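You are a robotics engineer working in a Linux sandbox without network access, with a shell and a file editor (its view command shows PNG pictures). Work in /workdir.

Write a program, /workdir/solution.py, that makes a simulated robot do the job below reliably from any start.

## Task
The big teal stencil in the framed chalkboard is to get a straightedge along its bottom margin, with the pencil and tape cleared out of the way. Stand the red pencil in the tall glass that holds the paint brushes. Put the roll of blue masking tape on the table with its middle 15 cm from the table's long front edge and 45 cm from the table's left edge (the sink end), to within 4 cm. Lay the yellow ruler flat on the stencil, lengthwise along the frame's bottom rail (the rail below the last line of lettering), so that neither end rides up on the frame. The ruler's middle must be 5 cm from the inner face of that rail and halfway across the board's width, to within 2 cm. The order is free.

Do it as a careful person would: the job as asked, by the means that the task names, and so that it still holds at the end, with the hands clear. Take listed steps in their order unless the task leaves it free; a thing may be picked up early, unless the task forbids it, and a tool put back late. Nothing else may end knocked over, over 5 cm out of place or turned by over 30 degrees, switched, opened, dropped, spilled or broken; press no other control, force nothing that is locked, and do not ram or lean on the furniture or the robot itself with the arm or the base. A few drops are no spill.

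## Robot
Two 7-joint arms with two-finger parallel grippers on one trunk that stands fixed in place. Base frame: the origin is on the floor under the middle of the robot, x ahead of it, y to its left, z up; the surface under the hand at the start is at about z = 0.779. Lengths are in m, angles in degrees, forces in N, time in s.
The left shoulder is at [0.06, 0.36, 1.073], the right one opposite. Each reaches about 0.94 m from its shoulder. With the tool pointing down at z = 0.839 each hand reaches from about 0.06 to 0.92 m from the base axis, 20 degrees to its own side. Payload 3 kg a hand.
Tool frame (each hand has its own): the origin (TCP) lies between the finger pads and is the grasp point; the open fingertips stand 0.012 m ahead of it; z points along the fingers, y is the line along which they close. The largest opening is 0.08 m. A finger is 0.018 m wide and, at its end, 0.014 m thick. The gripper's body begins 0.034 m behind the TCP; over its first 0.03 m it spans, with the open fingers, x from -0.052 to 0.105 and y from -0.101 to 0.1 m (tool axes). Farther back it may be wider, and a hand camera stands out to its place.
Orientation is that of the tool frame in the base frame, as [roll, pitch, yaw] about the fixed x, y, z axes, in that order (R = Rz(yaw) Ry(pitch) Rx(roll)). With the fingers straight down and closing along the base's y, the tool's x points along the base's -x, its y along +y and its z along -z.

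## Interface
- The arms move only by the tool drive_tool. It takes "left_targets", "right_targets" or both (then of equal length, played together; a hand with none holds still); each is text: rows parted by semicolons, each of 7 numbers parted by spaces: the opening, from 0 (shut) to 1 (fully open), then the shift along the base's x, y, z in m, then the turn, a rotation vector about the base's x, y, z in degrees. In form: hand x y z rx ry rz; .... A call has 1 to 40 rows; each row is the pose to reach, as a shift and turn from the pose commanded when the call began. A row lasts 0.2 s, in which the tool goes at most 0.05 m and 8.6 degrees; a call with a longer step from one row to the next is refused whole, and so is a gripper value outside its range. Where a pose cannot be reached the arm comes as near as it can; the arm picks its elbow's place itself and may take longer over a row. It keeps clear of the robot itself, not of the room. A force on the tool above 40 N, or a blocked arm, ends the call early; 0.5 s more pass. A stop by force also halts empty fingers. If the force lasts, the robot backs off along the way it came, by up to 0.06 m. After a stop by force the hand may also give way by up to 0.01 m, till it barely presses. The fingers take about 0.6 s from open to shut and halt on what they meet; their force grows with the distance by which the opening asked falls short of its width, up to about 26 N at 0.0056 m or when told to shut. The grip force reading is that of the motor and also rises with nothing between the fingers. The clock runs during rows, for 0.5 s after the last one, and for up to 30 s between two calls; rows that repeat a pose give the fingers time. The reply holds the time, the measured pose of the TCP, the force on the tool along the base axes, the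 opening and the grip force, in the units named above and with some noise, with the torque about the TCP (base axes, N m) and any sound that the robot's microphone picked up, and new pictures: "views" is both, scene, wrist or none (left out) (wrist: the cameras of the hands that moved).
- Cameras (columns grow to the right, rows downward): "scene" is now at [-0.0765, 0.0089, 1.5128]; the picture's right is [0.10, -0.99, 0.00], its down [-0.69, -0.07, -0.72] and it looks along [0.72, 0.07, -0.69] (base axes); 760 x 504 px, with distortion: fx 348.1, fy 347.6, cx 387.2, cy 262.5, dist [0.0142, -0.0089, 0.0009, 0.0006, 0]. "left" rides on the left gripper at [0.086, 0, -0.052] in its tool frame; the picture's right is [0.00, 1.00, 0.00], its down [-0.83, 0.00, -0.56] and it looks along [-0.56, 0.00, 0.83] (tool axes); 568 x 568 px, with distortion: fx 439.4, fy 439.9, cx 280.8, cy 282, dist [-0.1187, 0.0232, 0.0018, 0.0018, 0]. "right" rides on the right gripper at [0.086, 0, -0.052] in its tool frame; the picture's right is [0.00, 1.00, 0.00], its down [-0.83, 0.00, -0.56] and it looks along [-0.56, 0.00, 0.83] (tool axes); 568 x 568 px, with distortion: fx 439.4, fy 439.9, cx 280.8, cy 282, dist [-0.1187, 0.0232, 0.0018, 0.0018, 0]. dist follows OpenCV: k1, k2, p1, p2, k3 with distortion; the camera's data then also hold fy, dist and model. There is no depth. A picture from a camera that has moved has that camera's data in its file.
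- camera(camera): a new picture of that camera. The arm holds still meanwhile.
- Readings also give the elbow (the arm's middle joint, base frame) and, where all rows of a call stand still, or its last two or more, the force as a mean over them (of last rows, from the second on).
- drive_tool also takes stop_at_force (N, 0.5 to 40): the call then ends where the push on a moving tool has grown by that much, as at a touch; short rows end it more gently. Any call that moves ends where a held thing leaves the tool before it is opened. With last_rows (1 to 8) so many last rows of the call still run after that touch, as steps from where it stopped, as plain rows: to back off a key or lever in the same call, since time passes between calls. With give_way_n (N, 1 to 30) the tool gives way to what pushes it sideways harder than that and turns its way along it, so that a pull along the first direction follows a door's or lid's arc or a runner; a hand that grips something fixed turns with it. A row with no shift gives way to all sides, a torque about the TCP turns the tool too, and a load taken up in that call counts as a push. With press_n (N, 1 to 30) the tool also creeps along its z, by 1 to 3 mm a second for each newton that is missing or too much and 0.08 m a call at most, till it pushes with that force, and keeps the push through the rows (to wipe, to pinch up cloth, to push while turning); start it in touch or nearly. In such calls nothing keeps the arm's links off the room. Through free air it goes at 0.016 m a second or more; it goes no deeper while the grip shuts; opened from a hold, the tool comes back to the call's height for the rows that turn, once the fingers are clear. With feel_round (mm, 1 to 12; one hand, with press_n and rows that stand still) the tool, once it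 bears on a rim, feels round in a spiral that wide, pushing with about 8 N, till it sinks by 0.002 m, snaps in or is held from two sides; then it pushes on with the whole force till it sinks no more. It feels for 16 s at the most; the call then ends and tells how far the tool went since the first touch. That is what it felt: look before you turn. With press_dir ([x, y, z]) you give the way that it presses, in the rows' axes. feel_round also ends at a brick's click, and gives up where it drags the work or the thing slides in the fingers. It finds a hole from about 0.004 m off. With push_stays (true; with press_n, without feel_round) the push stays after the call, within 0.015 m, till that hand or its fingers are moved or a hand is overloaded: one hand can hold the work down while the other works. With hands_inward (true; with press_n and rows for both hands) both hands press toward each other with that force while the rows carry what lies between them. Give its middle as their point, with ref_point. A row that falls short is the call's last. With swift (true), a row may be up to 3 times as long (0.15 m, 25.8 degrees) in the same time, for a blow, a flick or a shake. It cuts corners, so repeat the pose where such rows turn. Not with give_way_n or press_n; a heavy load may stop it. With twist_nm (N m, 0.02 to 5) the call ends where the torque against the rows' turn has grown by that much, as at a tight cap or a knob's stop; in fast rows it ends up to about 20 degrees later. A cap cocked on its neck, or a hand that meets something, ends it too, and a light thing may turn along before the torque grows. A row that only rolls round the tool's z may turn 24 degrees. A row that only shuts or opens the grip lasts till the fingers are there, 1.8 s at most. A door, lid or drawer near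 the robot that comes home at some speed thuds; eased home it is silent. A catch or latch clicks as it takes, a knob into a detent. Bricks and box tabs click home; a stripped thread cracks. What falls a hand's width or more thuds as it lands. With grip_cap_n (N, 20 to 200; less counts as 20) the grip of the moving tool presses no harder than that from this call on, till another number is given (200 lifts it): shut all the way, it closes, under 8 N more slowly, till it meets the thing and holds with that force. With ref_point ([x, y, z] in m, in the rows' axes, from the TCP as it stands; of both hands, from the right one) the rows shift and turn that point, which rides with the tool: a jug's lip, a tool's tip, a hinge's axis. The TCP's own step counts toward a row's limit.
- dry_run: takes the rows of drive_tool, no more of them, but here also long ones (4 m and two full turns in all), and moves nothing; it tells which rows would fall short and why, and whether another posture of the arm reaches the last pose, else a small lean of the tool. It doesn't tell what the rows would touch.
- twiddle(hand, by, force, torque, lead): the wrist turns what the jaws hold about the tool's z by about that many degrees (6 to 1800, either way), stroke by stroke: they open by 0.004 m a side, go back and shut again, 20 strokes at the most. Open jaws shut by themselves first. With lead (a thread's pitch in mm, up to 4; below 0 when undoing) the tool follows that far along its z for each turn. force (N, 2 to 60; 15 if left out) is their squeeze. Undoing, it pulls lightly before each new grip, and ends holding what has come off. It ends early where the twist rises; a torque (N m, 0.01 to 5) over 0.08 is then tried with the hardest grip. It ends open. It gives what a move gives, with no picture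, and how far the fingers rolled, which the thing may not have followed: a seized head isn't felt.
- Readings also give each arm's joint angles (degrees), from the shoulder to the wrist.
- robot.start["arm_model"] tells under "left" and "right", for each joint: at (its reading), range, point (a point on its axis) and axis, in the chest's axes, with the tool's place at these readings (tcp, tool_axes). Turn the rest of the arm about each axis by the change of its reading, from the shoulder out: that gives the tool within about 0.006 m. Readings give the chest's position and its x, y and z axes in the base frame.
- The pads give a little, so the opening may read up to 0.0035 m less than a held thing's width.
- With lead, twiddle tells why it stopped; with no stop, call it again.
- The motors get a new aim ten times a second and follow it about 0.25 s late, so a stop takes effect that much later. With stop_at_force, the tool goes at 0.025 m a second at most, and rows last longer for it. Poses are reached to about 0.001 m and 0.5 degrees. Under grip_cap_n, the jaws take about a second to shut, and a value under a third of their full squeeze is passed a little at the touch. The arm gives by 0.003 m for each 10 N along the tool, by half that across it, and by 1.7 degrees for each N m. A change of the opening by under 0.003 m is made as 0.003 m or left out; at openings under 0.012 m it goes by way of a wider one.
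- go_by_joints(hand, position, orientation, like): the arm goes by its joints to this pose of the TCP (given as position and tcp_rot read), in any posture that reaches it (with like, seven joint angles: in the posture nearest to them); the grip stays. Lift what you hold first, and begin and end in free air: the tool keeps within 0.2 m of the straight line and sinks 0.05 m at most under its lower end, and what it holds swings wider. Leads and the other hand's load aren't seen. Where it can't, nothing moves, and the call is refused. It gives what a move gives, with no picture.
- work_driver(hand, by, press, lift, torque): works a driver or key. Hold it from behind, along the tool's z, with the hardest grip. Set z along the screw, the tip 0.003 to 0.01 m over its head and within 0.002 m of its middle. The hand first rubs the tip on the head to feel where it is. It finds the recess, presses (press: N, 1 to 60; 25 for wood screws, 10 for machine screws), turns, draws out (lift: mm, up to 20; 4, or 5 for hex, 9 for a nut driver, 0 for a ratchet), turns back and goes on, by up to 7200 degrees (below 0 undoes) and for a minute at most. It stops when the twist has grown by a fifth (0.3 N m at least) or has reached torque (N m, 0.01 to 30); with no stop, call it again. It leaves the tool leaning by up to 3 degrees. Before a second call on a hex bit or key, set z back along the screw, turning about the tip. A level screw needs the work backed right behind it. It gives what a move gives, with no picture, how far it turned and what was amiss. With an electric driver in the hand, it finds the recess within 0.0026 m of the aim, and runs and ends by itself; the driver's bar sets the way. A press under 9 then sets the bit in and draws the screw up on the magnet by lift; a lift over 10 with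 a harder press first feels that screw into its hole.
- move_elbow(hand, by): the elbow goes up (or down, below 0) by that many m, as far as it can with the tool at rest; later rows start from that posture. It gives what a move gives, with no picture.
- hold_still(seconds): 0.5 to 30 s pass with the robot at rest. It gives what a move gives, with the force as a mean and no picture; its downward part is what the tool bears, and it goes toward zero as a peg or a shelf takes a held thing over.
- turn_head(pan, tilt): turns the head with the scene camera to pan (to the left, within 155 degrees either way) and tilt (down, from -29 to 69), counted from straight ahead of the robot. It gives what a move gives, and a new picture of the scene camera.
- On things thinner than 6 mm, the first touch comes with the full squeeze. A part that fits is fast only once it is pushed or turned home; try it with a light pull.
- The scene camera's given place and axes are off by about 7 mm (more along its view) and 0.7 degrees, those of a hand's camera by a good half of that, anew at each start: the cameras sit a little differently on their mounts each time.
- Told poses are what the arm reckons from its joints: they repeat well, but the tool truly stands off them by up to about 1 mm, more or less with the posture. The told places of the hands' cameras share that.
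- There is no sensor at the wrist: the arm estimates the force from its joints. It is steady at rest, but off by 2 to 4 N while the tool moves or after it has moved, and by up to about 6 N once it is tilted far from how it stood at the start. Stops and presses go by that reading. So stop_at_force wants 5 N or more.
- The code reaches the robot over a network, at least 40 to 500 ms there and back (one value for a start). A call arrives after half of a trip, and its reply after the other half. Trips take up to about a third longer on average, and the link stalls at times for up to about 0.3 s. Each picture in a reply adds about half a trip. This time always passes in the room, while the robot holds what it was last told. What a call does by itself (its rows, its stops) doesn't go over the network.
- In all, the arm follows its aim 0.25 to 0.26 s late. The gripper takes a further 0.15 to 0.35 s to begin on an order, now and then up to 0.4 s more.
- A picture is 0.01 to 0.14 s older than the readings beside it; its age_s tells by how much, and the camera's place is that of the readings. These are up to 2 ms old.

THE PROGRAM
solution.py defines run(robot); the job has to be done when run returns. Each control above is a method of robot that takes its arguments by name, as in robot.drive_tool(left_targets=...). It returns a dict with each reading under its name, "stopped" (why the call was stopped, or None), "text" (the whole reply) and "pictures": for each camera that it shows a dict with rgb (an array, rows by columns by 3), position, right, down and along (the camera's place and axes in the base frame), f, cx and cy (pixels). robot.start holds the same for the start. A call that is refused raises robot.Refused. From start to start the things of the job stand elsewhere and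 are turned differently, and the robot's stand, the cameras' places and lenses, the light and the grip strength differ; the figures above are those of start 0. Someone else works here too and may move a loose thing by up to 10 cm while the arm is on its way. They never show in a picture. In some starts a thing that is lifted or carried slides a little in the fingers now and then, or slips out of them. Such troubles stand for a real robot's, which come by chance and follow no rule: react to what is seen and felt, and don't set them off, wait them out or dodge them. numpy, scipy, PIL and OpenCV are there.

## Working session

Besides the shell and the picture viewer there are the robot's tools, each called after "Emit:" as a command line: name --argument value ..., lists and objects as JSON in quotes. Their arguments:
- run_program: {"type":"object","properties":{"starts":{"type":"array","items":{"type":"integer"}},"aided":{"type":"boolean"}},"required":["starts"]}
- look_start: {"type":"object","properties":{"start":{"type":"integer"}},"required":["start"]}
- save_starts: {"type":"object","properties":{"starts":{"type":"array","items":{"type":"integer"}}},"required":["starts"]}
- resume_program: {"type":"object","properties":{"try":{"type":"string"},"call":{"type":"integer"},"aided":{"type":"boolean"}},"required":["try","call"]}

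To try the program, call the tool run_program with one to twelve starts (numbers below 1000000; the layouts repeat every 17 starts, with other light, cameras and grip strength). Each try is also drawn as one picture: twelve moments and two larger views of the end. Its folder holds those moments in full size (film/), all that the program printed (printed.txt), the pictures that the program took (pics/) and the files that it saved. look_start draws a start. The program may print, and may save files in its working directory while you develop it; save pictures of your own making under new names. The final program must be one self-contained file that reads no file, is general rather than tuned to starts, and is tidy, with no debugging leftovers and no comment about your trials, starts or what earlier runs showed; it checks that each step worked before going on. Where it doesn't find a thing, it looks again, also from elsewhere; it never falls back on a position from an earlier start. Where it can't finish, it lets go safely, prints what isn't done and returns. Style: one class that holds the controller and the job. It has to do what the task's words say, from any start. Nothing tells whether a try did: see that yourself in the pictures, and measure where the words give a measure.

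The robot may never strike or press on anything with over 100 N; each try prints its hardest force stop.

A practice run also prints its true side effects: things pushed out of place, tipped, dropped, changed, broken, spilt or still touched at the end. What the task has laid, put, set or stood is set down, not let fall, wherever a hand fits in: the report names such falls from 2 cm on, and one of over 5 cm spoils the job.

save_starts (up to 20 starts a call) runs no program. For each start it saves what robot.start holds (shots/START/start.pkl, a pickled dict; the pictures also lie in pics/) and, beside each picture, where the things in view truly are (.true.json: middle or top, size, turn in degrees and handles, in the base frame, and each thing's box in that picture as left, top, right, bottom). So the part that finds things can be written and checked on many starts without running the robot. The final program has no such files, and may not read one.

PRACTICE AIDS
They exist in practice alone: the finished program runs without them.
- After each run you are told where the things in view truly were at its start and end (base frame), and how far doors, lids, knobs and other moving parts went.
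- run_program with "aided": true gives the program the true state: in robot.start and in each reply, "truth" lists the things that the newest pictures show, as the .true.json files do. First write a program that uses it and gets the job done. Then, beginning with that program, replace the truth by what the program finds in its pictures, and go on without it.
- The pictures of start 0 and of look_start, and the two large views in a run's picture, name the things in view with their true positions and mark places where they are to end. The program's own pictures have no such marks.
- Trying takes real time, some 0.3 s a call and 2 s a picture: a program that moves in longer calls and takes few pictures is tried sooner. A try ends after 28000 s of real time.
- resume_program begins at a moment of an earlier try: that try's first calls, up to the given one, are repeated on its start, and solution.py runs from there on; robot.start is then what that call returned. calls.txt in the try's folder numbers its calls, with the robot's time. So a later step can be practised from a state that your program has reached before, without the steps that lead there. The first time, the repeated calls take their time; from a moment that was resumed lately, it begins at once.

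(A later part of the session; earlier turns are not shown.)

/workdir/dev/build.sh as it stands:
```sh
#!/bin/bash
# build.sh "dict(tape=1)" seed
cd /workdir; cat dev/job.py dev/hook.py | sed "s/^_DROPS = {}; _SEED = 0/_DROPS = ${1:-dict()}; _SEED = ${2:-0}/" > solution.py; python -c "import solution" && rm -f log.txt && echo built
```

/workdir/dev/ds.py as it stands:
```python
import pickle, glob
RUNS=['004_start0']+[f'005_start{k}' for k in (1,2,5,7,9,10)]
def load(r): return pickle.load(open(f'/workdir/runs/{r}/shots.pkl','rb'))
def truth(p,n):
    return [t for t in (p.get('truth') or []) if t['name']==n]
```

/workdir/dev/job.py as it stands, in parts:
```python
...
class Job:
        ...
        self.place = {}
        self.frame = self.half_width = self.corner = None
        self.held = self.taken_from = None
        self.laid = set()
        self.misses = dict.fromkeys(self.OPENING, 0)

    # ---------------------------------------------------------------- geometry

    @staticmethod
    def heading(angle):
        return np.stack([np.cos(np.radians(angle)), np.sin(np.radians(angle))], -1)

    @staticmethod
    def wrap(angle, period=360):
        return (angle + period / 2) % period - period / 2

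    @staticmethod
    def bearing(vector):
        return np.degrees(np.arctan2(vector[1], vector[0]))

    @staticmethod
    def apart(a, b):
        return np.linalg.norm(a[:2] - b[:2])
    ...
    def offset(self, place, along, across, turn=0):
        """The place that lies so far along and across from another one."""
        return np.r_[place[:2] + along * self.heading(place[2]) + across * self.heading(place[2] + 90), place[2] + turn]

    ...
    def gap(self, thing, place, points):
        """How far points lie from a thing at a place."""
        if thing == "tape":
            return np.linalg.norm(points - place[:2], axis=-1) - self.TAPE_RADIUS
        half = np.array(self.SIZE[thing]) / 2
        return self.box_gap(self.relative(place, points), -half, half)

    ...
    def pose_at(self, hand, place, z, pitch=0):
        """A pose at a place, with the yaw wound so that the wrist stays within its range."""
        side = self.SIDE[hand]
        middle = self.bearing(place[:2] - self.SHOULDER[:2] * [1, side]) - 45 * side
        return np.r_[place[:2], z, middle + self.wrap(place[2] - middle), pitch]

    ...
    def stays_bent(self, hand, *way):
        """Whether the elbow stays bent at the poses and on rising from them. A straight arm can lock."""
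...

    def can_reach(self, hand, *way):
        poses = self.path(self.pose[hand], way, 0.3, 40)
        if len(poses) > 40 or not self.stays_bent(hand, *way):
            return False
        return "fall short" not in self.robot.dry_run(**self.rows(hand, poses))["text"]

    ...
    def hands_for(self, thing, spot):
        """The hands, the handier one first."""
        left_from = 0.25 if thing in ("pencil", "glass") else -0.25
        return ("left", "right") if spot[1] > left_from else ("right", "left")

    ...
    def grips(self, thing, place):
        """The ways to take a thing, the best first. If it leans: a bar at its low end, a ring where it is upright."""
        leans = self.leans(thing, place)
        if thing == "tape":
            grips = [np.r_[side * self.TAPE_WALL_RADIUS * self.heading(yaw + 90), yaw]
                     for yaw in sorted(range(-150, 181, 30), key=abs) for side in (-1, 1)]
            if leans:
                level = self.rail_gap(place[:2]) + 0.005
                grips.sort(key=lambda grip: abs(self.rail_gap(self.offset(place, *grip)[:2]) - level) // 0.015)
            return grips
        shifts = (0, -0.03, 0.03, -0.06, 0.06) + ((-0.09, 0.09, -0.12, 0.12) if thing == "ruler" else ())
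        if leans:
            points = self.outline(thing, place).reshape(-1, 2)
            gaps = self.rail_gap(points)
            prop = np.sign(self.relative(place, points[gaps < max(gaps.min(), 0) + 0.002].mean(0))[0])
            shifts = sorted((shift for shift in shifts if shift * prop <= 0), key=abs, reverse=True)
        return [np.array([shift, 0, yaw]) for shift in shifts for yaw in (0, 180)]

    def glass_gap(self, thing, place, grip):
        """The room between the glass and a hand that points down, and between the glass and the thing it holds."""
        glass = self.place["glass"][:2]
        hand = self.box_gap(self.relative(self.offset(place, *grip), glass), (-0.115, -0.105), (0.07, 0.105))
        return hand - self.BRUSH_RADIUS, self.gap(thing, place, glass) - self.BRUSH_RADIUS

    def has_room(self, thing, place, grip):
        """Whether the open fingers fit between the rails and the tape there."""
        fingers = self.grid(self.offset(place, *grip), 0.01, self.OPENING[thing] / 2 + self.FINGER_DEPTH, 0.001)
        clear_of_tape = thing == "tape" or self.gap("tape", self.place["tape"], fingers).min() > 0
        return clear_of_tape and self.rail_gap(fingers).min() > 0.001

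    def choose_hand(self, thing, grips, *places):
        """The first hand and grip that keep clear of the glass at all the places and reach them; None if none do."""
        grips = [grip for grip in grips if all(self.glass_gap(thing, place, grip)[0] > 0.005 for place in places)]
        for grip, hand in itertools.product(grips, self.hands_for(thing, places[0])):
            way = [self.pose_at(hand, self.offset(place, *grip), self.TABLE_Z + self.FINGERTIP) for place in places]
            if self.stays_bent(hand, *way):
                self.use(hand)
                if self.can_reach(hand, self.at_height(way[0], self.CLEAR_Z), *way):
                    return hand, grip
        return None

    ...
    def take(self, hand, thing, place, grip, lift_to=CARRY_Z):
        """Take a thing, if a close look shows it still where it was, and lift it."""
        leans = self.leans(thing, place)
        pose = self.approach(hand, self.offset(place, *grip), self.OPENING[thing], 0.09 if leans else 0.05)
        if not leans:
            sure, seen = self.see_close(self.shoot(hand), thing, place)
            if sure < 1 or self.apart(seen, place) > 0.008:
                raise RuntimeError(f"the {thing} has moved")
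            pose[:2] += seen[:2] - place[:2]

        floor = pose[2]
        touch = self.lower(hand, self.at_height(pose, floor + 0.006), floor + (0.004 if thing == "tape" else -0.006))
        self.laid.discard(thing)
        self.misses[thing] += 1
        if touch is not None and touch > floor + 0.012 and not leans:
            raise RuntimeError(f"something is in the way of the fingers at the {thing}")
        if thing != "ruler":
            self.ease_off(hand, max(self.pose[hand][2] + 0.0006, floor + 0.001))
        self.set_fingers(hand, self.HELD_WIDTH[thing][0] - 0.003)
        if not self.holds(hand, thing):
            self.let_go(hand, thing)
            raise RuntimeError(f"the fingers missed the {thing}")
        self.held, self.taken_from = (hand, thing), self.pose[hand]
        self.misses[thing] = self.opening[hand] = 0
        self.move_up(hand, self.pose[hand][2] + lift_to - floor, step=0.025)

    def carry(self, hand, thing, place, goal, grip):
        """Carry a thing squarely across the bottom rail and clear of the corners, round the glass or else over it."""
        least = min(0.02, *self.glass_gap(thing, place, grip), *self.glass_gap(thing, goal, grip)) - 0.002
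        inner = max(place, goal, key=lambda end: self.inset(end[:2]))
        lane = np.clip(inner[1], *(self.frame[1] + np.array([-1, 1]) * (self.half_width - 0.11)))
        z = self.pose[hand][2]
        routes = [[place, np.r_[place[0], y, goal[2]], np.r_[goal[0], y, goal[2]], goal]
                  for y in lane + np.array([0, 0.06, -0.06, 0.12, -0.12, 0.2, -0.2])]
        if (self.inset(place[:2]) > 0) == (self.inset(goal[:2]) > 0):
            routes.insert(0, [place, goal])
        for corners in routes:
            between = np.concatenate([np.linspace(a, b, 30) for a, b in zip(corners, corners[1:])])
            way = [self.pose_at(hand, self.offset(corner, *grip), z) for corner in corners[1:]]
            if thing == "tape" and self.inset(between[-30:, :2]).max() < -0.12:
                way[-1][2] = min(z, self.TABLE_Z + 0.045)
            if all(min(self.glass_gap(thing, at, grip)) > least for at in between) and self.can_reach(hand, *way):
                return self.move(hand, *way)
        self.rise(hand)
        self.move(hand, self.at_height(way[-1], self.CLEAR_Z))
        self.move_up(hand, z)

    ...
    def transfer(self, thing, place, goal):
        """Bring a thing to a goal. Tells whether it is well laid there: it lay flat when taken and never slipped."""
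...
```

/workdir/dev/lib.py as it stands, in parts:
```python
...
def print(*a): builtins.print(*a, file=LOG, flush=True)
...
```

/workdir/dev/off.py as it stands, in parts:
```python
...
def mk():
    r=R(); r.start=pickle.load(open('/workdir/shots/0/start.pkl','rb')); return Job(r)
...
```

```bash
cd /workdir; grep -n "see glass\|see_frame\|see_corner\|see tape" runs/015_start14/log.txt | head -12 | cut -c1-200; cat dev/off.py; for r in runs/01[3-9]_*; do grep -H -A14 "pencil slipped" $r/log.txt | grep -m1 "see pencil.*sure [1-9]" ; done | cut -c1-150; diff dev/job_v3.py dev/job.py | grep -n "draw_clear\|shifts\|glass_gap" | head -20; ls -la dev/*.py runs/015_start14/log.txt
```

```text
21:>> see_frame (array([ 0.6067, -0.0495,  0.0004]), np.float64(0.23750004793204837))
24:>> see_corner [0.26  0.752 0.   ]
32:>> see glass reach 0.25 sure 2.58 [ 0.429 -0.361  0.   ] err [0. 1.] ang -11.0
35:>> see glass reach 0.25 sure 3.12 [ 0.429 -0.362  0.   ] err [ 0. -0.] ang -11.0
40:>> see tape reach 0.25 sure 3.17 [0.702 0.071 0.   ] err [2. 1.] ang -90.0
43:>> see tape reach 0.25 sure 3.22 [0.7   0.071 0.   ] err [-0.  1.] ang -90.0
65:>> see tape reach 0.25 sure 3.32 [0.41  0.301 0.   ] err [1. 0.] ang -93.0
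70:>> see glass reach 0.25 sure 2.94 [ 0.429 -0.361  0.   ] err [0. 1.] ang -11.0
96:>> see glass reach 0.25 sure 3.15 [ 0.429 -0.36   0.   ] err [0. 2.] ang -11.0
114:>> see glass reach 0.25 sure 3.19 [ 0.429 -0.361  0.   ] err [0. 1.] ang -11.0
125:>> see glass reach 0.25 sure 3.00 [ 0.429 -0.361  0.   ] err [0. 1.] ang -11.0
136:>> see glass reach 0.25 sure 3.07 [ 0.429 -0.362  0.   ] err [ 0. -0.] ang -11.0
"offline helpers"
from ds import *; from job import *
import json
np.set_printoptions(precision=3,suppress=True,linewidth=220)
class R:
    Refused=ValueError
def mk():
    r=R(); r.start=pickle.load(open('/workdir/shots/0/start.pkl','rb')); return Job(r)
def prep(J,p,cam='scene',op=.08):
    J.state=dict(J.state); J.state[cam+'_grip_width']=op
    return J.shoot(cam,{'pictures':{cam:p}})
def loadpic(f):
    p=json.load(open(f.replace('.png','.json'))); p['rgb']=cv2.imread(f)[:,:,::-1].copy(); return p
runs/015_start0/log.txt->> see pencil reach 0.25 sure 1.34 [  0.5235  -0.2762 -46.5   ] err [-1.5 -0.2] ang -47.0
runs/015_start10/log.txt->> see pencil reach 0.25 sure 1.21 [  0.7107  -0.1511 -38.5   ] err [5.7 0.9] ang -36.0
runs/015_start13/log.txt->> see pencil reach 0.25 sure 1.03 [  0.6822  -0.1183 -71.    ] err [0.2 0.7] ang -71.0
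runs/015_start14/log.txt->> see pencil reach 0.25 sure 1.34 [  0.5799  -0.2302 -90.    ] err [0.9 2.8] ang -90.0
runs/015_start15/log.txt->> see pencil reach 0.25 sure 1.35 [  0.6343  -0.1663 -70.    ] err [1.3 2.7] ang -70.0
runs/015_start16/log.txt->> see pencil reach 0.25 sure 1.13 [  0.6817  -0.1699 -71.    ] err [-0.3  0.1] ang -70.0
runs/015_start2/log.txt->> see pencil reach 0.25 sure 1.39 [  0.6306  -0.1197 -70.    ] err [-1.4  0.3] ang -70.0
runs/015_start4/log.txt->> see pencil reach 0.25 sure 1.37 [  0.6804  -0.1697 -71.    ] err [0.4 0.3] ang -70.0
runs/015_start6/log.txt->> see pencil reach 0.25 sure 1.40 [  0.6795  -0.1197 -70.5   ] err [-0.5  0.3] ang -70.0
runs/015_start8/log.txt->> see pencil reach 0.25 sure 1.38 [  0.6311  -0.119  -70.5   ] err [0.1 0. ] ang -70.0
runs/015_start9/log.txt->> see pencil reach 0.25 sure 1.38 [  0.7222  -0.1462 -68.5   ] err [0.2 0.8] ang -68.0
runs/016_start19/log.txt->> see pencil reach 0.25 sure 1.80 [  0.6321  -0.1156 -70.5   ] err [1.1 1.4] ang -70.0
runs/016_start23/log.txt->> see pencil reach 0.25 sure 1.82 [  0.6769  -0.1125 -71.    ] err [-0.1 -1.5] ang -71.0
runs/016_start37/log.txt->> see pencil reach 0.25 sure 1.83 [  0.6809  -0.1609 -69.    ] err [0.9 0.1] ang -69.0
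runs/017_start56/log.txt->> see pencil reach 0.25 sure 1.80 [  0.6234  -0.1059 -70.    ] err [-0.6 -0.9] ang -70.0
runs/017_start66/log.txt->> see pencil reach 0.25 sure 1.84 [  0.6253  -0.1588 -70.    ] err [0.3 1.2] ang -70.0
runs/019_start108/log.txt->> see pencil reach 0.25 sure 1.84 [  0.6814  -0.1155 -69.5   ] err [0.4 1.5] ang -70.0
runs/019_start209/log.txt->> see pencil reach 0.25 sure 1.87 [  0.6111  -0.0498 -63.5   ] err [0.1 0.2] ang -63.0
243:<         grips = [np.array([shift, 0, yaw]) for shift in shifts for yaw in (0, 180)]
250:>             shifts = sorted((shift for shift in shifts if shift * prop <= 0), key=abs, reverse=True)
251:>         return [np.array([shift, 0, yaw]) for shift in shifts for yaw in (0, 180)]
310:>         shifts = (0,) if thing == "tape" else (0, -0.03, 0.03, -0.06, 0.06)
311:>         grips = [np.array([shift, 0, away - place[2] + turn]) for shift in shifts for turn in (0, 180)]
331:<             return self.draw_clear(thing, place)
334:>             self.draw_clear(thing, place)
-rw-r--r-- 1 agent agent  8714 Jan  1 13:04 dev/aided.py
-rw-r--r-- 1 agent agent  1980 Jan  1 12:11 dev/base.py
-rw-r--r-- 1 agent agent   873 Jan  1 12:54 dev/cam.py
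-rw-r--r-- 1 agent agent   236 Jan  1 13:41 dev/ds.py
-rw-r--r-- 1 agent agent  1082 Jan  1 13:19 dev/elb.py
-rw-r--r-- 1 agent agent  6267 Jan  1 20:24 dev/hook.py
-rw-r--r-- 1 agent agent 51409 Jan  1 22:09 dev/job.py
-rw-r--r-- 1 agent agent 41934 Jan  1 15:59 dev/job_v1.py
-rw-r--r-- 1 agent agent 43812 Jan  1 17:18 dev/job_v2.py
-rw-r--r-- 1 agent agent 47562 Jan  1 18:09 dev/job_v3.py
-rw-r--r-- 1 agent agent 49192 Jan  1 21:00 dev/job_v4.py
-rw-r--r-- 1 agent agent 51423 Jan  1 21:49 dev/job_v5.py
-rw-r--r-- 1 agent agent  1462 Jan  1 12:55 dev/kin.py
-rw-r--r-- 1 agent agent  3983 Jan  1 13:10 dev/lib.py
-rw-r--r-- 1 agent agent   248 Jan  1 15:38 dev/lst.py
-rw-r--r-- 1 agent agent   334 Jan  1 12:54 dev/mont.py
-rw-r--r-- 1 agent agent   508 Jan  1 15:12 dev/off.py
-rw-r--r-- 1 agent agent  1316 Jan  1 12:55 dev/reach.py
-rw-r--r-- 1 agent agent  6954 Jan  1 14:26 dev/see.py
-rw-r--r-- 1 agent agent  1072 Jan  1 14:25 dev/t1.py
-rw-r--r-- 1 agent agent  1649 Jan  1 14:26 dev/t2.py
-rw-r--r-- 1 agent agent  1973 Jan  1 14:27 dev/t3.py
-rw-r--r-- 1 agent agent  2508 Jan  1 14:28 dev/t4.py
-rw-r--r-- 1 agent agent  1051 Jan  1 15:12 dev/t5.py
-rw-r--r-- 1 agent agent  1109 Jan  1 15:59 dev/t_close.py
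-rw-r--r-- 1 agent agent  2480 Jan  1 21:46 dev/t_cor.py
-rw-r--r-- 1 agent agent  1403 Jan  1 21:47 dev/t_cor2.py
-rw-r--r-- 1 agent agent   922 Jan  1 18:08 dev/t_ease.py
-rw-r--r-- 1 agent agent   847 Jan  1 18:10 dev/t_er.py
-rw-r--r-- 1 agent agent   558 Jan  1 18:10 dev/t_er2.py
-rw-r--r-- 1 agent agent  1690 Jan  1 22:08 dev/t_er3.py
-rw-r--r-- 1 agent agent  1530 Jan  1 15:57 dev/t_head.py
-rw-r--r-- 1 agent agent  1215 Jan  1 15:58 dev/t_head2.py
-rw-r--r-- 1 agent agent   430 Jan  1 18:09 dev/t_j4.py
-rw-r--r-- 1 agent agent  1244 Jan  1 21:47 dev/t_m.py
-rw-r--r-- 1 agent agent  1488 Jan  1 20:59 dev/t_pen.py
-rw-r--r-- 1 agent agent  1404 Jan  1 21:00 dev/t_pen2.py
-rw-r--r-- 1 agent agent   555 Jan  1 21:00 dev/t_pen3.py
-rw-r--r-- 1 agent agent  1321 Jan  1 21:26 dev/t_rim.py
-rw-r--r-- 1 agent agent  2469 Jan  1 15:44 dev/t_ring.py
-rw-r--r-- 1 agent agent   792 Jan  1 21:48 dev/t_rul.py
-rw-r--r-- 1 agent agent   558 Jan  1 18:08 dev/t_sc.py
-rw-r--r-- 1 agent agent  1095 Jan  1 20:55 dev/t_slide.py
-rw-r--r-- 1 agent agent   773 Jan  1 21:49 dev/t_teal.py
-rw-r--r-- 1 agent agent   623 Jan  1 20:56 dev/t_v.py
-rw-r--r-- 1 agent agent   835 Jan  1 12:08 dev/tab.py
-rw-r--r-- 1 agent agent   512 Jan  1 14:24 dev/tv.py
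-rw-r--r-- 1 agent agent 36093 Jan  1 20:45 runs/015_start14/log.txtgrep: runs/013_start6/log.txt: No such file or directory
grep: runs/014_start6/log.txt: No such file or directory
grep: runs/018_start100/log.txt: No such file or directory
grep: runs/018_start101/log.txt: No such file or directory
grep: runs/018_start102/log.txt: No such file or directory
grep: runs/018_start103/log.txt: No such file or directory
grep: runs/018_start104/log.txt: No such file or directory
grep: runs/018_start105/log.txt: No such file or directory
grep: runs/018_start106/log.txt: No such file or directory
grep: runs/018_start107/log.txt: No such file or directory
grep: runs/018_start108/log.txt: No such file or directory
grep: runs/018_start109/log.txt: No such file or directory
grep: runs/018_start110/log.txt: No such file or directory
grep: runs/018_start111/log.txt: No such file or directory
```

```bash
cd /workdir/dev; cp job.py job_v6.py; python - <<'E'
import re
s=open('job.py').read()
old='''    def can_reach(self, hand, *way):
'''
new='''    @staticmethod
    def spins(*way):
        """Whether the hand has to turn the long way round between the poses."""
        return any(abs(b[3] - a[3]) > 180 for a, b in zip(way, way[1:]))

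    def can_reach(self, hand, *way):
'''
assert s.count(old)==1; s=s.replace(old,new)
old='''        for grip, hand in itertools.product(grips, self.hands_for(thing, places[0])):
            way = [self.pose_at(hand, self.offset(place, *grip), self.TABLE_Z + self.FINGERTIP) for place in places]
            if self.stays_bent(hand, *way):
'''
new='''        z = self.TABLE_Z + self.FINGERTIP
        choices = [(hand, grip, [self.pose_at(hand, self.offset(place, *grip), z) for place in places])
                   for grip in grips for hand in self.hands_for(thing, places[0])]
        for hand, grip, way in sorted(choices, key=lambda choice: self.spins(*choice[2])):
            if self.stays_bent(hand, *way):
'''
assert s.count(old)==1; s=s.replace(old,new)
old='''            if all(min(self.glass_gap(thing, at, grip)) > least for at in between) and self.can_reach(hand, *way):
'''
new='''            clear = all(min(self.glass_gap(thing, at, grip)) > least for at in between)
            if clear and not self.spins(self.pose[hand], *way) and self.can_reach(hand, *way):
'''
assert s.count(old)==1; s=s.replace(old,new)
old='''        leans = self.leans(thing, place)
        pose = self.approach(hand, self.offset(place, *grip), self.OPENING[thing], 0.09 if leans else 0.05)
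'''
new='''        self.misses[thing] += 1
        leans = self.leans(thing, place)
        pose = self.approach(hand, self.offset(place, *grip), self.OPENING[thing], 0.09 if leans else 0.05)
'''
assert s.count(old)==1; s=s.replace(old,new)
old='''        self.laid.discard(thing)
        self.misses[thing] += 1
'''
new='''        self.laid.discard(thing)
'''
assert s.count(old)==1; s=s.replace(old,new)
open('job.py','w').write(s)
E
cat > t_way.py <<'E'
from off import *
import types
def setup(frame=(0.6067,-0.0495),glass=(0.429,-0.361)):
    J=mk(); J.frame=np.r_[frame,0]; J.half_width=.2375; J.corner=np.array([frame[0]-.346,frame[1]+.8,0])
    J.place=dict(glass=np.r_[glass,0],tape=np.r_[frame[0]-.196,frame[1]+.35,0])
    J.use=lambda h:None
    J.can_reach=lambda h,*w: J.stays_bent(h,*w)
    J.log=[]
    class Done(Exception): pass
    J.Done=Done
    def approach(hand,spot,opening,height): raise Done(('draw' if opening==0 else 'take',hand,spot))
    J.approach=approach
    return J
def attempt(J,place):
    J.misses['pencil']=0
    try:
        handy=J.has_room('pencil',place,J.FERRULE_GRIP) and not J.leans('pencil',place)
        c=handy and J.choose_hand('pencil',[J.FERRULE_GRIP],place)
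        if c and c[0]=='right': return 'direct'
        J.transfer('pencil',place,J.offset(J.frame,.09,-.12,-60))
    except J.Done as d: return d.args[0][0]
    except RuntimeError as e: return 'none'
if __name__=='__main__':
    J=setup(); print(attempt(J,np.array([0.5798,-0.2323,-89.5])))
    rng=np.random.default_rng(0)
    import collections
    for glass in [(0.429,-0.361),(0.5,-0.42)]:
        J=setup(glass=glass); C=collections.Counter(); bad=[]
        for i in range(1500):
            p=np.r_[rng.uniform(.33,.78),rng.uniform(-.5,0.05),rng.uniform(-180,180)]
            if J.gap('pencil',p,J.place['glass'][:2])<.036: continue
            r=attempt(J,p); C[r]+=1
            if r=='none': bad.append(p)
        print(C); bad=np.array(bad); d=np.linalg.norm(bad[:,:2]-glass,axis=1); print(np.histogram(d,[0,.06,.09,.12,.15,.18,.25,1])[0]); print(bad[d>.18][:12])
E
python t_way.py
```

```text
draw
Counter({'direct': 589, 'take': 567, 'none': 156, 'draw': 86})
[14 50 45 29  8  1  9]
[[   0.761    0.009   89.369]
 [   0.773   -0.04   100.169]
 [   0.776    0.006  -75.657]
 [   0.772    0.029 -178.929]
 [   0.757    0.012  -28.158]
 [   0.736    0.02   -42.226]
 [   0.597   -0.276  -69.452]
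 [   0.765    0.023  -59.253]
 [   0.766    0.02   -79.311]
 [   0.749   -0.007  112.791]]
Counter({'direct': 597, 'take': 569, 'none': 156, 'draw': 83})
[14 43 37 39 12  3  8]
[[   0.613   -0.279    2.164]
 [   0.77     0.049   93.028]
 [   0.636   -0.29    87.513]
 [   0.741    0.029  -73.124]
 [   0.773    0.032  111.489]
 [   0.774    0.027 -130.031]
 [   0.735    0.021  -53.5  ]
 [   0.75     0.01   -68.542]
 [   0.756   -0.037  123.201]
 [   0.777   -0.011  101.552]
 [   0.646   -0.276  -83.877]]
```

```bash
cd /workdir; grep -H "MOVED" runs/0*/log.txt | sed 's/runs.//; s/.log.txt://' | cut -c1-150 | awk '{k=$0; sub(/^[0-9]+_/,"",k); sub(/ t [0-9.]+$/,"",k); if(!(k in s)){s[k]=1; print}}' | grep -v "^01[35]" | head -50; cat dev/lst.py; python - <<'E'
import json,glob
for s in range(17):
    f=glob.glob(f'/workdir/shots/{s}/**/*scene*.true.json',recursive=True)
    T=json.load(open(f[0])); T=T if isinstance(T,list) else T.get('things',T)
    print(s,[(t['name'][:6],[round(x,3) for x in t['centre'][:2]],t.get('yaw')) for t in T if t['name'] in('masking tape','pencil','ruler','tall glass')])
E
```

```text
005_start1!!! MOVED ruler [0.251, -0.029, 0.78] -85.0 -> [0.252, -0.023, 0.781] -85.0 t 107.7
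005_start1!!! MOVED ruler [0.252, -0.023, 0.781] -85.0 -> [0.259, 0.011, 0.78] -85.0 t 107.7
005_start1!!! MOVED ruler [0.259, 0.011, 0.78] -85.0 -> [0.267, 0.055, 0.78] -85.0 t 111.4
005_start2!!! MOVED screen transfer [0.703, -0.05, 0.789] None -> [0.7, -0.05, 0.789] None t 141.6
005_start5!!! MOVED tall glass [0.247, -0.082, 0.854] -120.0 -> [0.259, -0.07, 0.858] -120.0 t 90.8
005_start5!!! MOVED pencil [0.268, -0.058, 0.887] -146.0 -> [0.252, -0.073, 0.875] 176.0 t 92.6
005_start5!!! MOVED tall glass [0.259, -0.07, 0.858] -120.0 -> [0.247, -0.082, 0.854] -120.0 t 92.6
005_start7!!! MOVED ruler [0.365, -0.119, 0.78] -85.0 -> [0.396, -0.114, 0.78] -85.0 t 105.3
005_start7!!! MOVED ruler [0.396, -0.114, 0.78] -85.0 -> [0.421, -0.111, 0.78] -84.0 t 105.3
005_start7!!! MOVED ruler [0.421, -0.111, 0.78] -84.0 -> [0.43, -0.109, 0.78] -84.0 t 109.0
008_start0   MOVED ruler [0.435, -0.083, 0.78] -> [0.433, -0.075, 0.781] -85.0 0 t 231.0
008_start0   MOVED ruler [0.433, -0.075, 0.781] -> [0.429, -0.056, 0.78] -85.0 0 t 231.0
008_start0   MOVED ruler [0.429, -0.056, 0.78] -> [0.416, -0.002, 0.78] -85.0 0 t 233.3
009_start1   MOVED ruler [0.251, -0.029, 0.78] -> [0.27, -0.085, 0.78] -85.0 0 t 352.8
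009_start1   MOVED ruler [0.27, -0.087, 0.781] -> [0.282, -0.119, 0.78] -85.0 0 t 355.1
009_start1   MOVED tall glass [0.38, -0.21, 0.854] -> [0.474, -0.251, 0.832] -105.0 69 t 416.8
009_start1   MOVED pencil [0.647, -0.102, 0.792] -> [0.651, -0.102, 0.792] -93.0 13 t 424.6
010_start1   MOVED ruler [0.251, -0.029, 0.78] -> [0.266, -0.052, 0.78] -85.0 0 t 165.4
010_start1   MOVED ruler [0.266, -0.052, 0.78] -> [0.282, -0.077, 0.78] -85.0 0 t 165.4
010_start1   MOVED ruler [0.282, -0.077, 0.78] -> [0.301, -0.108, 0.78] -85.0 0 t 167.6
010_start15   MOVED ruler [0.403, 0.008, 0.78] -> [0.45, -0.065, 0.78] -85.0 0 t 199.8
010_start15   MOVED masking tape [0.591, 0.077, 0.822] -> [0.592, 0.078, 0.826] -105.0 28 t 225.0
010_start15   MOVED masking tape [0.59, 0.079, 0.826] -> [0.586, 0.081, 0.823] -102.0 26 t 227.1
010_start15   MOVED ruler [0.638, -0.099, 0.79] -> [0.631, -0.099, 0.79] -100.0 0 t 327.7
010_start15   MOVED masking tape [0.589, 0.083, 0.823] -> [0.591, 0.082, 0.827] -107.0 29 t 354.7
010_start15   MOVED masking tape [0.59, 0.083, 0.822] -> [0.591, 0.082, 0.826] -106.0 28 t 476.9
010_start15   MOVED masking tape [0.591, 0.083, 0.822] -> [0.612, 0.074, 0.82] -103.0 21 t 500.3
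010_start15   MOVED ruler [0.637, -0.099, 0.79] -> [0.629, -0.101, 0.79] -106.0 0 t 500.3
010_start15   MOVED screen transfer [0.703, -0.1, 0.789] -> [0.715, -0.105, 0.789] None None t 500.3
010_start15   MOVED masking tape [0.61, 0.075, 0.82] -> [0.585, 0.077, 0.827] -102.0 30 t 549.1
010_start15   MOVED ruler [0.629, -0.101, 0.79] -> [0.613, -0.097, 0.79] -100.0 0 t 549.1
010_start15   MOVED masking tape [0.585, 0.077, 0.827] -> [0.591, 0.077, 0.825] -103.0 27 t 550.0
010_start15   MOVED ruler [0.613, -0.097, 0.79] -> [0.617, -0.098, 0.79] -102.0 0 t 550.0
010_start15   MOVED masking tape [0.591, 0.077, 0.824] -> [0.602, 0.076, 0.822] -103.0 23 t 572.6
010_start15   MOVED masking tape [0.603, 0.077, 0.821] -> [0.606, 0.076, 0.825] -107.0 27 t 692.5
010_start15   MOVED ruler [0.65, -0.101, 0.79] -> [0.649, -0.102, 0.807] -104.0 90 t 716.7
010_start3   MOVED ruler [0.348, -0.059, 0.78] -> [0.344, -0.085, 0.78] -85.0 0 t 170.7
010_start3   MOVED ruler [0.344, -0.085, 0.78] -> [0.34, -0.115, 0.78] -85.0 0 t 170.7
010_start3   MOVED ruler [0.34, -0.115, 0.78] -> [0.339, -0.119, 0.78] -85.0 0 t 172.9
010_start6   MOVED ruler [0.425, 0.0, 0.78] -> [0.419, 0.003, 0.781] -85.0 0 t 158.2
010_start6   MOVED ruler [0.419, 0.003, 0.781] -> [0.394, 0.014, 0.78] -85.0 0 t 158.2
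010_start6   MOVED ruler [0.394, 0.014, 0.78] -> [0.364, 0.028, 0.78] -85.0 0 t 160.3
010_start9   MOVED masking tape [0.463, 0.222, 0.791] -> [0.49, 0.267, 0.791] -89.0 0 t 94.0
010_start9   MOVED masking tape [0.49, 0.267, 0.791] -> [0.492, 0.271, 0.791] -89.0 0 t 94.0
011_start0   MOVED masking tape [0.592, 0.069, 0.815] -> [0.586, 0.067, 0.814] -87.0 24 t 98.2
011_start12   MOVED masking tape [0.66, 0.076, 0.819] -> [0.668, 0.075, 0.816] -104.0 16 t 100.2
011_start12   MOVED ruler [0.299, -0.146, 0.78] -> [0.351, -0.12, 0.78] -85.0 0 t 207.4
011_start12   MOVED ruler [0.352, -0.119, 0.78] -> [0.363, -0.114, 0.78] -85.0 0 t 209.5
011_start12   MOVED ruler [0.624, -0.052, 0.79] -> [0.679, -0.053, 0.79] -90.0 0 t 651.0
011_start14   MOVED ruler [0.482, 0.06, 0.78] -> [0.476, 0.059, 0.78] -84.0 0 t 80.1
import sys,glob,json,os
def handpics(run):
    fs=sorted(glob.glob(f'/workdir/runs/{run}/pics/*.png'),key=lambda f:int(os.path.basename(f).split('_')[0]))
    return [f for f in fs if 'scene' not in f and not os.path.basename(f).startswith('000')]
0 [('pencil', [0.731, -0.12], -70.0), ('tall g', [0.413, -0.467], -14.0), ('maskin', [0.75, 0.07], -90.0), ('ruler', [0.435, -0.083], -85.0)]
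1 [('pencil', [0.631, -0.12], -70.0), ('tall g', [0.38, -0.21], -125.0), ('maskin', [0.65, 0.07], -90.0), ('ruler', [0.251, -0.029], -85.0)]
2 [('pencil', [0.631, -0.12], -70.0), ('tall g', [0.462, -0.461], -70.0), ('maskin', [0.65, 0.07], -90.0), ('ruler', [0.246, -0.011], -85.0)]
3 [('pencil', [0.681, -0.17], -70.0), ('tall g', [0.424, -0.361], -163.0), ('maskin', [0.7, 0.02], -90.0), ('ruler', [0.348, -0.059], -85.0)]
4 [('pencil', [0.681, -0.17], -70.0), ('tall g', [0.436, -0.375], -34.0), ('maskin', [0.7, 0.02], -90.0), ('ruler', [0.331, -0.079], -85.0)]
5 [('pencil', [0.631, -0.12], -70.0), ('tall g', [0.247, -0.082], -120.0), ('maskin', [0.65, 0.07], -90.0), ('ruler', [0.469, 0.145], -85.0)]
6 [('pencil', [0.681, -0.12], -70.0), ('tall g', [0.44, -0.402], -165.0), ('maskin', [0.7, 0.07], -90.0), ('ruler', [0.425, 0.0], -85.0)]
7 [('pencil', [0.681, -0.17], -70.0), ('tall g', [0.33, -0.459], -129.0), ('maskin', [0.7, 0.02], -90.0), ('ruler', [0.365, -0.119], -85.0)]
8 [('pencil', [0.631, -0.12], -70.0), ('tall g', [0.379, -0.371], -121.0), ('maskin', [0.65, 0.07], -90.0), ('ruler', [0.306, 0.054], -85.0)]
9 [('pencil', [0.731, -0.17], -70.0), ('tall g', [0.544, -0.514], 123.0), ('maskin', [0.75, 0.02], -90.0), ('ruler', [0.543, -0.141], -85.0)]
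10 [('pencil', [0.731, -0.17], -70.0), ('tall g', [0.368, -0.315], -81.0), ('maskin', [0.75, 0.02], -90.0), ('ruler', [0.525, -0.061], -85.0)]
11 [('pencil', [0.681, -0.17], -70.0), ('tall g', [0.482, -0.442], -169.0), ('maskin', [0.7, 0.02], -90.0), ('ruler', [0.308, -0.197], -85.0)]
12 [('pencil', [0.681, -0.12], -70.0), ('tall g', [0.448, -0.348], 21.0), ('maskin', [0.7, 0.07], -90.0), ('ruler', [0.299, -0.146], -85.0)]
13 [('pencil', [0.681, -0.12], -70.0), ('tall g', [0.492, -0.301], 166.0), ('maskin', [0.7, 0.07], -90.0), ('ruler', [0.293, 0.068], -85.0)]
14 [('pencil', [0.681, -0.12], -70.0), ('tall g', [0.429, -0.362], -11.0), ('maskin', [0.7, 0.07], -90.0), ('ruler', [0.482, 0.06], -85.0)]
15 [('pencil', [0.631, -0.17], -70.0), ('tall g', [0.327, -0.328], 103.0), ('maskin', [0.65, 0.02], -90.0), ('ruler', [0.403, 0.008], -85.0)]
16 [('pencil', [0.681, -0.17], -70.0), ('tall g', [0.434, -0.498], -66.0), ('maskin', [0.7, 0.02], -90.0), ('ruler', [0.318, -0.04], -85.0)]
```

```bash
cd /workdir; python - <<'E'
import glob,re,collections,numpy as np
out=collections.defaultdict(list)
for f in sorted(glob.glob('runs/01[0-9]_*/log.txt')):
    seq=collections.defaultdict(list)
    for l in open(f):
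        m=re.match(r'\s+MOVED ([a-z ]+) \[(.*?)\] -> \[(.*?)\] (\S+) (\S+) t (\S+)',l)
        if m and m.group(5)=='0':
            seq[m.group(1)].append((np.array(eval(m.group(2))),np.array(eval(m.group(3))),float(m.group(6))))
    for n,s in seq.items():
        s=[q for q in s if q[2]-s[0][2]<8]
        d=np.linalg.norm(s[-1][1]-s[0][0])
        if d>.025: out[n].append((f[5:-8],s[0][0][:2].tolist(),s[-1][1][:2].tolist(),round(d,3),s[0][2]))
for n,v in out.items():
    print(n,len(v))
    for q in v[:(40 if n!='ruler' else 0)]: print('   ',q)
print(len(glob.glob('runs/01[0-9]_*/log.txt')))
E
```

```text
ruler 20
masking tape 3
    ('010_start9', [0.463, 0.222], [0.492, 0.271], np.float64(0.057), 94.0)
    ('011_start2', [0.374, 0.284], [0.419, 0.256], np.float64(0.053), 146.6)
    ('011_start8', [0.374, 0.303], [0.421, 0.28], np.float64(0.052), 124.6)
69
```

```bash
cd /workdir; awk 'length>120' dev/job.py | wc -l; diff dev/job_v6.py dev/job.py; dev/build.sh
```

```text
0
181a182,186
>     @staticmethod
>     def spins(*way):
>         """Whether the hand has to turn the long way round between the poses."""
>         return any(abs(b[3] - a[3]) > 180 for a, b in zip(way, way[1:]))
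> 
678,679c683,686
<         for grip, hand in itertools.product(grips, self.hands_for(thing, places[0])):
<             way = [self.pose_at(hand, self.offset(place, *grip), self.TABLE_Z + self.FINGERTIP) for place in places]
---
>         z = self.TABLE_Z + self.FINGERTIP
>         choices = [(hand, grip, [self.pose_at(hand, self.offset(place, *grip), z) for place in places])
>                    for grip in grips for hand in self.hands_for(thing, places[0])]
>         for hand, grip, way in sorted(choices, key=lambda choice: self.spins(*choice[2])):
695a703
>         self.misses[thing] += 1
707d714
<         self.misses[thing] += 1
735c742,743
<             if all(min(self.glass_gap(thing, at, grip)) > least for at in between) and self.can_reach(hand, *way):
---
>             clear = all(min(self.glass_gap(thing, at, grip)) > least for at in between)
>             if clear and not self.spins(self.pose[hand], *way) and self.can_reach(hand, *way):
built
```

Emit:
run_program --starts '[113,62,130,147,164,181,198,215]' --aided true

```text
start 113: the program ran to its end; ended at 227 s after 153 calls; force stops 0; side effects: none; picture: runs/020_start113/film.png
truly, at the start (base frame, m): pencil middle [0.681, -0.17, 0.792], turned -70.0 degrees; tall glass middle [0.482, -0.442, 0.854], turned -169.0 degrees; masking tape middle [0.7, 0.02, 0.801], turned -90.0 degrees; wooden table leaf top [0.41, -0.13, 0.779], turned -90.0 degrees; ruler middle [0.308, -0.197, 0.78], turned -85.0 degrees; screen transfer middle [0.753, -0.1, 0.789], its own corners [[0.606, 0.128, 0.789], [0.606, -0.329, 0.789], [0.9, -0.329, 0.789], [0.9, 0.128, 0.789]], 99% lying open; art brush middle [0.498, -0.454, 0.903], turned -74.0 degrees; art brush middle [0.464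, -0.452, 0.905], turned -150.0 degrees; art brush middle [0.489, -0.463, 0.905], turned -71.0 degrees; art brush middle [0.472, -0.461, 0.905], turned -119.0 degrees; red paste jar middle [0.664, -0.403, 0.802], turned 5.0 degrees; red paste lid middle [0.633, -0.481, 0.788], turned -90.0 degrees
truly, at the end (base frame, m): pencil middle [0.483, -0.423, 0.879], turned -86.0 degrees; tall glass middle [0.482, -0.442, 0.854], turned -169.0 degrees; masking tape middle [0.408, 0.247, 0.791], turned -92.0 degrees; wooden table leaf top [0.41, -0.13, 0.779], turned -90.0 degrees; ruler middle [0.66, -0.104, 0.79], turned -90.0 degrees; screen transfer middle [0.753, -0.1, 0.789], its own corners [[0.606, 0.128, 0.789], [0.606, -0.329, 0.789], [0.9, -0.329, 0.789], [0.9, 0.128, 0.789]], 99% lying open; art brush middle [0.472, -0.461, 0.905], turned -119.0 degrees; art brush middle [0.464, -0.452, 0.905], turned -150.0 degrees; art brush middle [0.489, -0.463, 0.905], turned -71.0 degrees; art brush middle [0.498, -0.454, 0.903], turned -74.0 degrees

start 62: the program ran to its end; ended at 280 s after 156 calls; force stops 0; side effects: none; picture: runs/020_start62/film.png
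truly, at the start (base frame, m): pencil middle [0.681, -0.17, 0.792], turned -70.0 degrees; tall glass middle [0.482, -0.442, 0.854], turned -169.0 degrees; masking tape middle [0.7, 0.02, 0.801], turned -90.0 degrees; wooden table leaf top [0.41, -0.13, 0.779], turned -90.0 degrees; ruler middle [0.308, -0.197, 0.78], turned -85.0 degrees; screen transfer middle [0.753, -0.1, 0.789], its own corners [[0.606, 0.129, 0.789], [0.606, -0.328, 0.789], [0.9, -0.328, 0.789], [0.9, 0.129, 0.789]], 99% lying open; art brush middle [0.498, -0.454, 0.903], turned -74.0 degrees; art brush middle [0.464, -0.452, 0.905], turned -150.0 degrees; art brush middle [0.489, -0.463, 0.905], turned -71.0 degrees; art brush middle [0.472, -0.461, 0.905], turned -119.0 degrees; red paste jar middle [0.664, -0.403, 0.802], turned 5.0 degrees; red paste lid middle [0.633, -0.481, 0.788], turned -90.0 degrees; yellow paste jar middle [0.738, -0.398, 0.802], turned 5.0 degrees
truly, at the end (base frame, m): pencil middle [0.496, -0.441, 0.877], turned 137.0 degrees; tall glass middle [0.482, -0.442, 0.854], turned -169.0 degrees; masking tape middle [0.41, 0.248, 0.791], turned -91.0 degrees; wooden table leaf top [0.41, -0.13, 0.779], turned -90.0 degrees; ruler middle [0.66, -0.101, 0.79], turned -90.0 degrees; screen transfer middle [0.753, -0.1, 0.789], its own corners [[0.606, 0.129, 0.789], [0.606, -0.328, 0.789], [0.9, -0.328, 0.789], [0.9, 0.129, 0.789]], 99% lying open; art brush middle [0.472, -0.461, 0.905], turned -119.0 degrees; art brush middle [0.464, -0.452, 0.905], turned -150.0 degrees; art brush middle [0.489, -0.463, 0.905], turned -71.0 degrees; art brush middle [0.498, -0.454, 0.903], turned -75.0 degrees

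start 130: the program ran to its end; ended at 372 s after 238 calls; force stops 1, the hardest at 40 N; side effects: none; picture: runs/020_start130/film.png
truly, at the start (base frame, m): pencil middle [0.681, -0.17, 0.792], turned -70.0 degrees; tall glass middle [0.482, -0.442, 0.854], turned -169.0 degrees; masking tape middle [0.7, 0.02, 0.801], turned -90.0 degrees; wooden table leaf top [0.41, -0.13, 0.779], turned -90.0 degrees; ruler middle [0.308, -0.197, 0.78], turned -85.0 degrees; screen transfer middle [0.753, -0.1, 0.789], its own corners [[0.606, 0.129, 0.789], [0.606, -0.328, 0.789], [0.9, -0.328, 0.789], [0.9, 0.129, 0.789]], 99% lying open; art brush middle [0.464, -0.452, 0.905], turned -150.0 degrees; art brush middle [0.498, -0.454, 0.903], turned -74.0 degrees; art brush middle [0.489, -0.463, 0.905], turned -71.0 degrees; art brush middle [0.472, -0.461, 0.905], turned -119.0 degrees; red paste jar middle [0.664, -0.403, 0.802], turned 5.0 degrees; red paste lid middle [0.633, -0.481, 0.788], turned -90.0 degrees; yellow paste jar middle [0.738, -0.398, 0.802], turned 5.0 degrees
truly, at the end (base frame, m): pencil middle [0.48, -0.422, 0.879], turned -75.0 degrees; tall glass middle [0.482, -0.442, 0.854], turned -169.0 degrees; masking tape middle [0.417, 0.248, 0.791], turned -89.0 degrees; wooden table leaf top [0.41, -0.13, 0.779], turned -90.0 degrees; ruler middle [0.66, -0.102, 0.79], turned -90.0 degrees; screen transfer middle [0.753, -0.1, 0.789], its own corners [[0.606, 0.129, 0.789], [0.606, -0.328, 0.789], [0.9, -0.328, 0.789], [0.9, 0.129, 0.789]], 99% lying open; art brush middle [0.472, -0.461, 0.905], turned -119.0 degrees; art brush middle [0.464, -0.452, 0.905], turned -150.0 degrees; art brush middle [0.489,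 -0.463, 0.905], turned -71.0 degrees; art brush middle [0.498, -0.454, 0.903], turned -74.0 degrees

start 147: the program ran to its end; ended at 281 s after 157 calls; force stops 1, the hardest at 40 N; side effects: none; picture: runs/020_start147/film.png
truly, at the start (base frame, m): pencil middle [0.681, -0.17, 0.792], turned -70.0 degrees; tall glass middle [0.482, -0.442, 0.854], turned -169.0 degrees; masking tape middle [0.7, 0.02, 0.801], turned -90.0 degrees; wooden table leaf top [0.41, -0.13, 0.779], turned -90.0 degrees; ruler middle [0.308, -0.197, 0.78], turned -85.0 degrees; screen transfer middle [0.753, -0.1, 0.789], its own corners [[0.606, 0.129, 0.789], [0.606, -0.328, 0.789], [0.9, -0.328, 0.789], [0.9, 0.129, 0.789]], 99% lying open; art brush middle [0.498, -0.454, 0.903], turned -74.0 degrees; art brush middle [0.464, -0.452, 0.905], turned -150.0 degrees; art brush middle [0.489, -0.463, 0.905], turned -71.0 degrees; art brush middle [0.472, -0.461, 0.905], turned -119.0 degrees
truly, at the end (base frame, m): pencil middle [0.476, -0.422, 0.879], turned -62.0 degrees; tall glass middle [0.482, -0.442, 0.854], turned -169.0 degrees; masking tape middle [0.41, 0.247, 0.791], turned -91.0 degrees; wooden table leaf top [0.41, -0.13, 0.779], turned -90.0 degrees; ruler middle [0.661, -0.099, 0.79], turned -90.0 degrees; screen transfer middle [0.753, -0.1, 0.789], its own corners [[0.606, 0.128, 0.789], [0.606, -0.329, 0.789], [0.9, -0.329, 0.789], [0.9, 0.128, 0.789]], 99% lying open; art brush middle [0.472, -0.461, 0.905], turned -119.0 degrees; art brush middle [0.464, -0.452, 0.905], turned -150.0 degrees; art brush middle [0.489, -0.463, 0.905], turned -71.0 degrees; art brush middle [0.498, -0.454, 0.903], turned -74.0 degrees

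start 164: the program ran to its end; ended at 281 s after 177 calls; force stops 0; side effects: none; picture: runs/020_start164/film.png
truly, at the start (base frame, m): pencil middle [0.681, -0.17, 0.792], turned -70.0 degrees; tall glass middle [0.482, -0.442, 0.854], turned -169.0 degrees; masking tape middle [0.7, 0.02, 0.801], turned -90.0 degrees; wooden table leaf top [0.41, -0.13, 0.779], turned -90.0 degrees; ruler middle [0.308, -0.197, 0.78], turned -85.0 degrees; screen transfer middle [0.753, -0.1, 0.789], its own corners [[0.606, 0.129, 0.789], [0.606, -0.328, 0.789], [0.9, -0.328, 0.789], [0.9, 0.129, 0.789]], 99% lying open; art brush middle [0.498, -0.454, 0.903], turned -74.0 degrees; art brush middle [0.489, -0.463, 0.905], turned -71.0 degrees; art brush middle [0.464, -0.452, 0.905], turned -150.0 degrees; art brush middle [0.472, -0.461, 0.905], turned -119.0 degrees; red paste jar middle [0.664, -0.403, 0.802], turned 5.0 degrees; red paste lid middle [0.633, -0.481, 0.788], turned -90.0 degrees; yellow paste jar middle [0.738, -0.398, 0.802], turned 5.0 degrees
truly, at the end (base frame, m): pencil middle [0.482, -0.425, 0.878], turned -91.0 degrees; tall glass middle [0.482, -0.442, 0.854], turned -168.0 degrees; masking tape middle [0.411, 0.247, 0.791], turned -92.0 degrees; wooden table leaf top [0.41, -0.13, 0.779], turned -90.0 degrees; ruler middle [0.661, -0.103, 0.79], turned -90.0 degrees; screen transfer middle [0.753, -0.1, 0.789], its own corners [[0.606, 0.129, 0.789], [0.606, -0.328, 0.789], [0.9, -0.329, 0.789], [0.9, 0.128, 0.789]], 99% lying open; art brush middle [0.472, -0.461, 0.905], turned -119.0 degrees; art brush middle [0.464, -0.452, 0.905], turned -151.0 degrees; art brush middle [0.489, -0.463, 0.905], turned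 -71.0 degrees; art brush middle [0.498, -0.454, 0.903], turned -74.0 degrees

start 181: the program ran to its end; ended at 327 s after 212 calls; force stops 1, the hardest at 40 N; side effects: none; picture: runs/020_start181/film.png
truly, at the start (base frame, m): pencil middle [0.681, -0.17, 0.792], turned -70.0 degrees; tall glass middle [0.482, -0.442, 0.854], turned -169.0 degrees; masking tape middle [0.7, 0.02, 0.801], turned -90.0 degrees; wooden table leaf top [0.41, -0.13, 0.779], turned -90.0 degrees; ruler middle [0.308, -0.197, 0.78], turned -85.0 degrees; screen transfer middle [0.753, -0.1, 0.789], its own corners [[0.606, 0.129, 0.789], [0.606, -0.328, 0.789], [0.9, -0.328, 0.789], [0.9, 0.129, 0.789]], 99% lying open; art brush middle [0.464, -0.452, 0.905], turned -150.0 degrees; art brush middle [0.498, -0.454, 0.903], turned -74.0 degrees; art brush middle [0.472, -0.461, 0.905], turned -119.0 degrees; art brush middle [0.489, -0.463, 0.905], turned -71.0 degrees
truly, at the end (base frame, m): pencil middle [0.495, -0.441, 0.876], turned 135.0 degrees; tall glass middle [0.482, -0.442, 0.854], turned -169.0 degrees; masking tape middle [0.411, 0.243, 0.791], turned -94.0 degrees; wooden table leaf top [0.41, -0.13, 0.779], turned -90.0 degrees; ruler middle [0.66, -0.1, 0.79], turned -91.0 degrees; screen transfer middle [0.753, -0.1, 0.789], its own corners [[0.606, 0.129, 0.789], [0.606, -0.328, 0.789], [0.9, -0.328, 0.789], [0.9, 0.129, 0.789]], 99% lying open; art brush middle [0.472, -0.461, 0.905], turned -119.0 degrees; art brush middle [0.464, -0.452, 0.905], turned -150.0 degrees; art brush middle [0.489, -0.463, 0.905], turned -71.0 degrees; art brush middle [0.498, -0.454, 0.903], turned -74.0 degrees

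start 198: the program ran to its end; ended at 500 s after 270 calls; force stops 1, the hardest at 44 N; side effects: none; picture: runs/020_start198/film.png
truly, at the start (base frame, m): pencil middle [0.681, -0.17, 0.792], turned -70.0 degrees; tall glass middle [0.482, -0.442, 0.854], turned -169.0 degrees; masking tape middle [0.7, 0.02, 0.801], turned -90.0 degrees; wooden table leaf top [0.41, -0.13, 0.779], turned -90.0 degrees; ruler middle [0.308, -0.197, 0.78], turned -85.0 degrees; screen transfer middle [0.753, -0.1, 0.789], its own corners [[0.606, 0.128, 0.789], [0.606, -0.329, 0.789], [0.9, -0.329, 0.789], [0.9, 0.128, 0.789]], 99% lying open; art brush middle [0.464, -0.452, 0.905], turned -150.0 degrees; art brush middle [0.472, -0.461, 0.905], turned -119.0 degrees; art brush middle [0.489, -0.463, 0.905], turned -71.0 degrees; art brush middle [0.498, -0.454, 0.903], turned -74.0 degrees
truly, at the end (base frame, m): pencil middle [0.485, -0.424, 0.879], turned -102.0 degrees; tall glass middle [0.482, -0.442, 0.854], turned -169.0 degrees; masking tape middle [0.417, 0.248, 0.791], turned -75.0 degrees; wooden table leaf top [0.41, -0.13, 0.779], turned -90.0 degrees; ruler middle [0.66, -0.101, 0.79], turned -90.0 degrees; screen transfer middle [0.753, -0.1, 0.789], its own corners [[0.606, 0.128, 0.789], [0.606, -0.329, 0.789], [0.9, -0.329, 0.789], [0.9, 0.128, 0.789]], 99% lying open; art brush middle [0.472, -0.461, 0.905], turned -119.0 degrees; art brush middle [0.464, -0.452, 0.905], turned -150.0 degrees; art brush middle [0.489, -0.463, 0.905], turned -71.0 degrees; art brush middle [0.498, -0.454, 0.903], turned -74.0 degrees

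start 215: the program ran to its end; ended at 306 s after 194 calls; force stops 0; side effects: none; picture: runs/020_start215/film.png
truly, at the start (base frame, m): pencil middle [0.681, -0.17, 0.792], turned -70.0 degrees; tall glass middle [0.482, -0.442, 0.854], turned -169.0 degrees; masking tape middle [0.7, 0.02, 0.801], turned -90.0 degrees; wooden table leaf top [0.41, -0.13, 0.779], turned -90.0 degrees; ruler middle [0.308, -0.197, 0.78], turned -85.0 degrees; screen transfer middle [0.753, -0.1, 0.789], its own corners [[0.606, 0.129, 0.789], [0.606, -0.328, 0.789], [0.9, -0.328, 0.789], [0.9, 0.129, 0.789]], 99% lying open; art brush middle [0.498, -0.454, 0.903], turned -74.0 degrees; art brush middle [0.489, -0.463, 0.905], turned -71.0 degrees; art brush middle [0.464, -0.452, 0.905], turned -150.0 degrees; art brush middle [0.472, -0.461, 0.905], turned -119.0 degrees; red paste jar middle [0.664, -0.403, 0.802], turned 5.0 degrees; red paste lid middle [0.633, -0.481, 0.788], turned -90.0 degrees; yellow paste jar middle [0.738, -0.398, 0.802], turned 5.0 degrees; yellow paste lid middle [0.731, -0.477, 0.788], turned -90.0 degrees
truly, at the end (base frame, m): pencil middle [0.483, -0.424, 0.878], turned -95.0 degrees; tall glass middle [0.482, -0.442, 0.854], turned -169.0 degrees; masking tape middle [0.417, 0.248, 0.791], turned -149.0 degrees; wooden table leaf top [0.41, -0.13, 0.779], turned -90.0 degrees; ruler middle [0.66, -0.101, 0.79], turned -91.0 degrees; screen transfer middle [0.753, -0.1, 0.789], its own corners [[0.606, 0.129, 0.789], [0.606, -0.328, 0.789], [0.9, -0.328, 0.789], [0.9, 0.129, 0.789]], 99% lying open; art brush middle [0.472, -0.461, 0.905], turned -119.0 degrees; art brush middle [0.464, -0.452, 0.905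], turned -150.0 degrees; art brush middle [0.489, -0.463, 0.905], turned -71.0 degrees; art brush middle [0.498, -0.454, 0.903], turned -74.0 degrees
```

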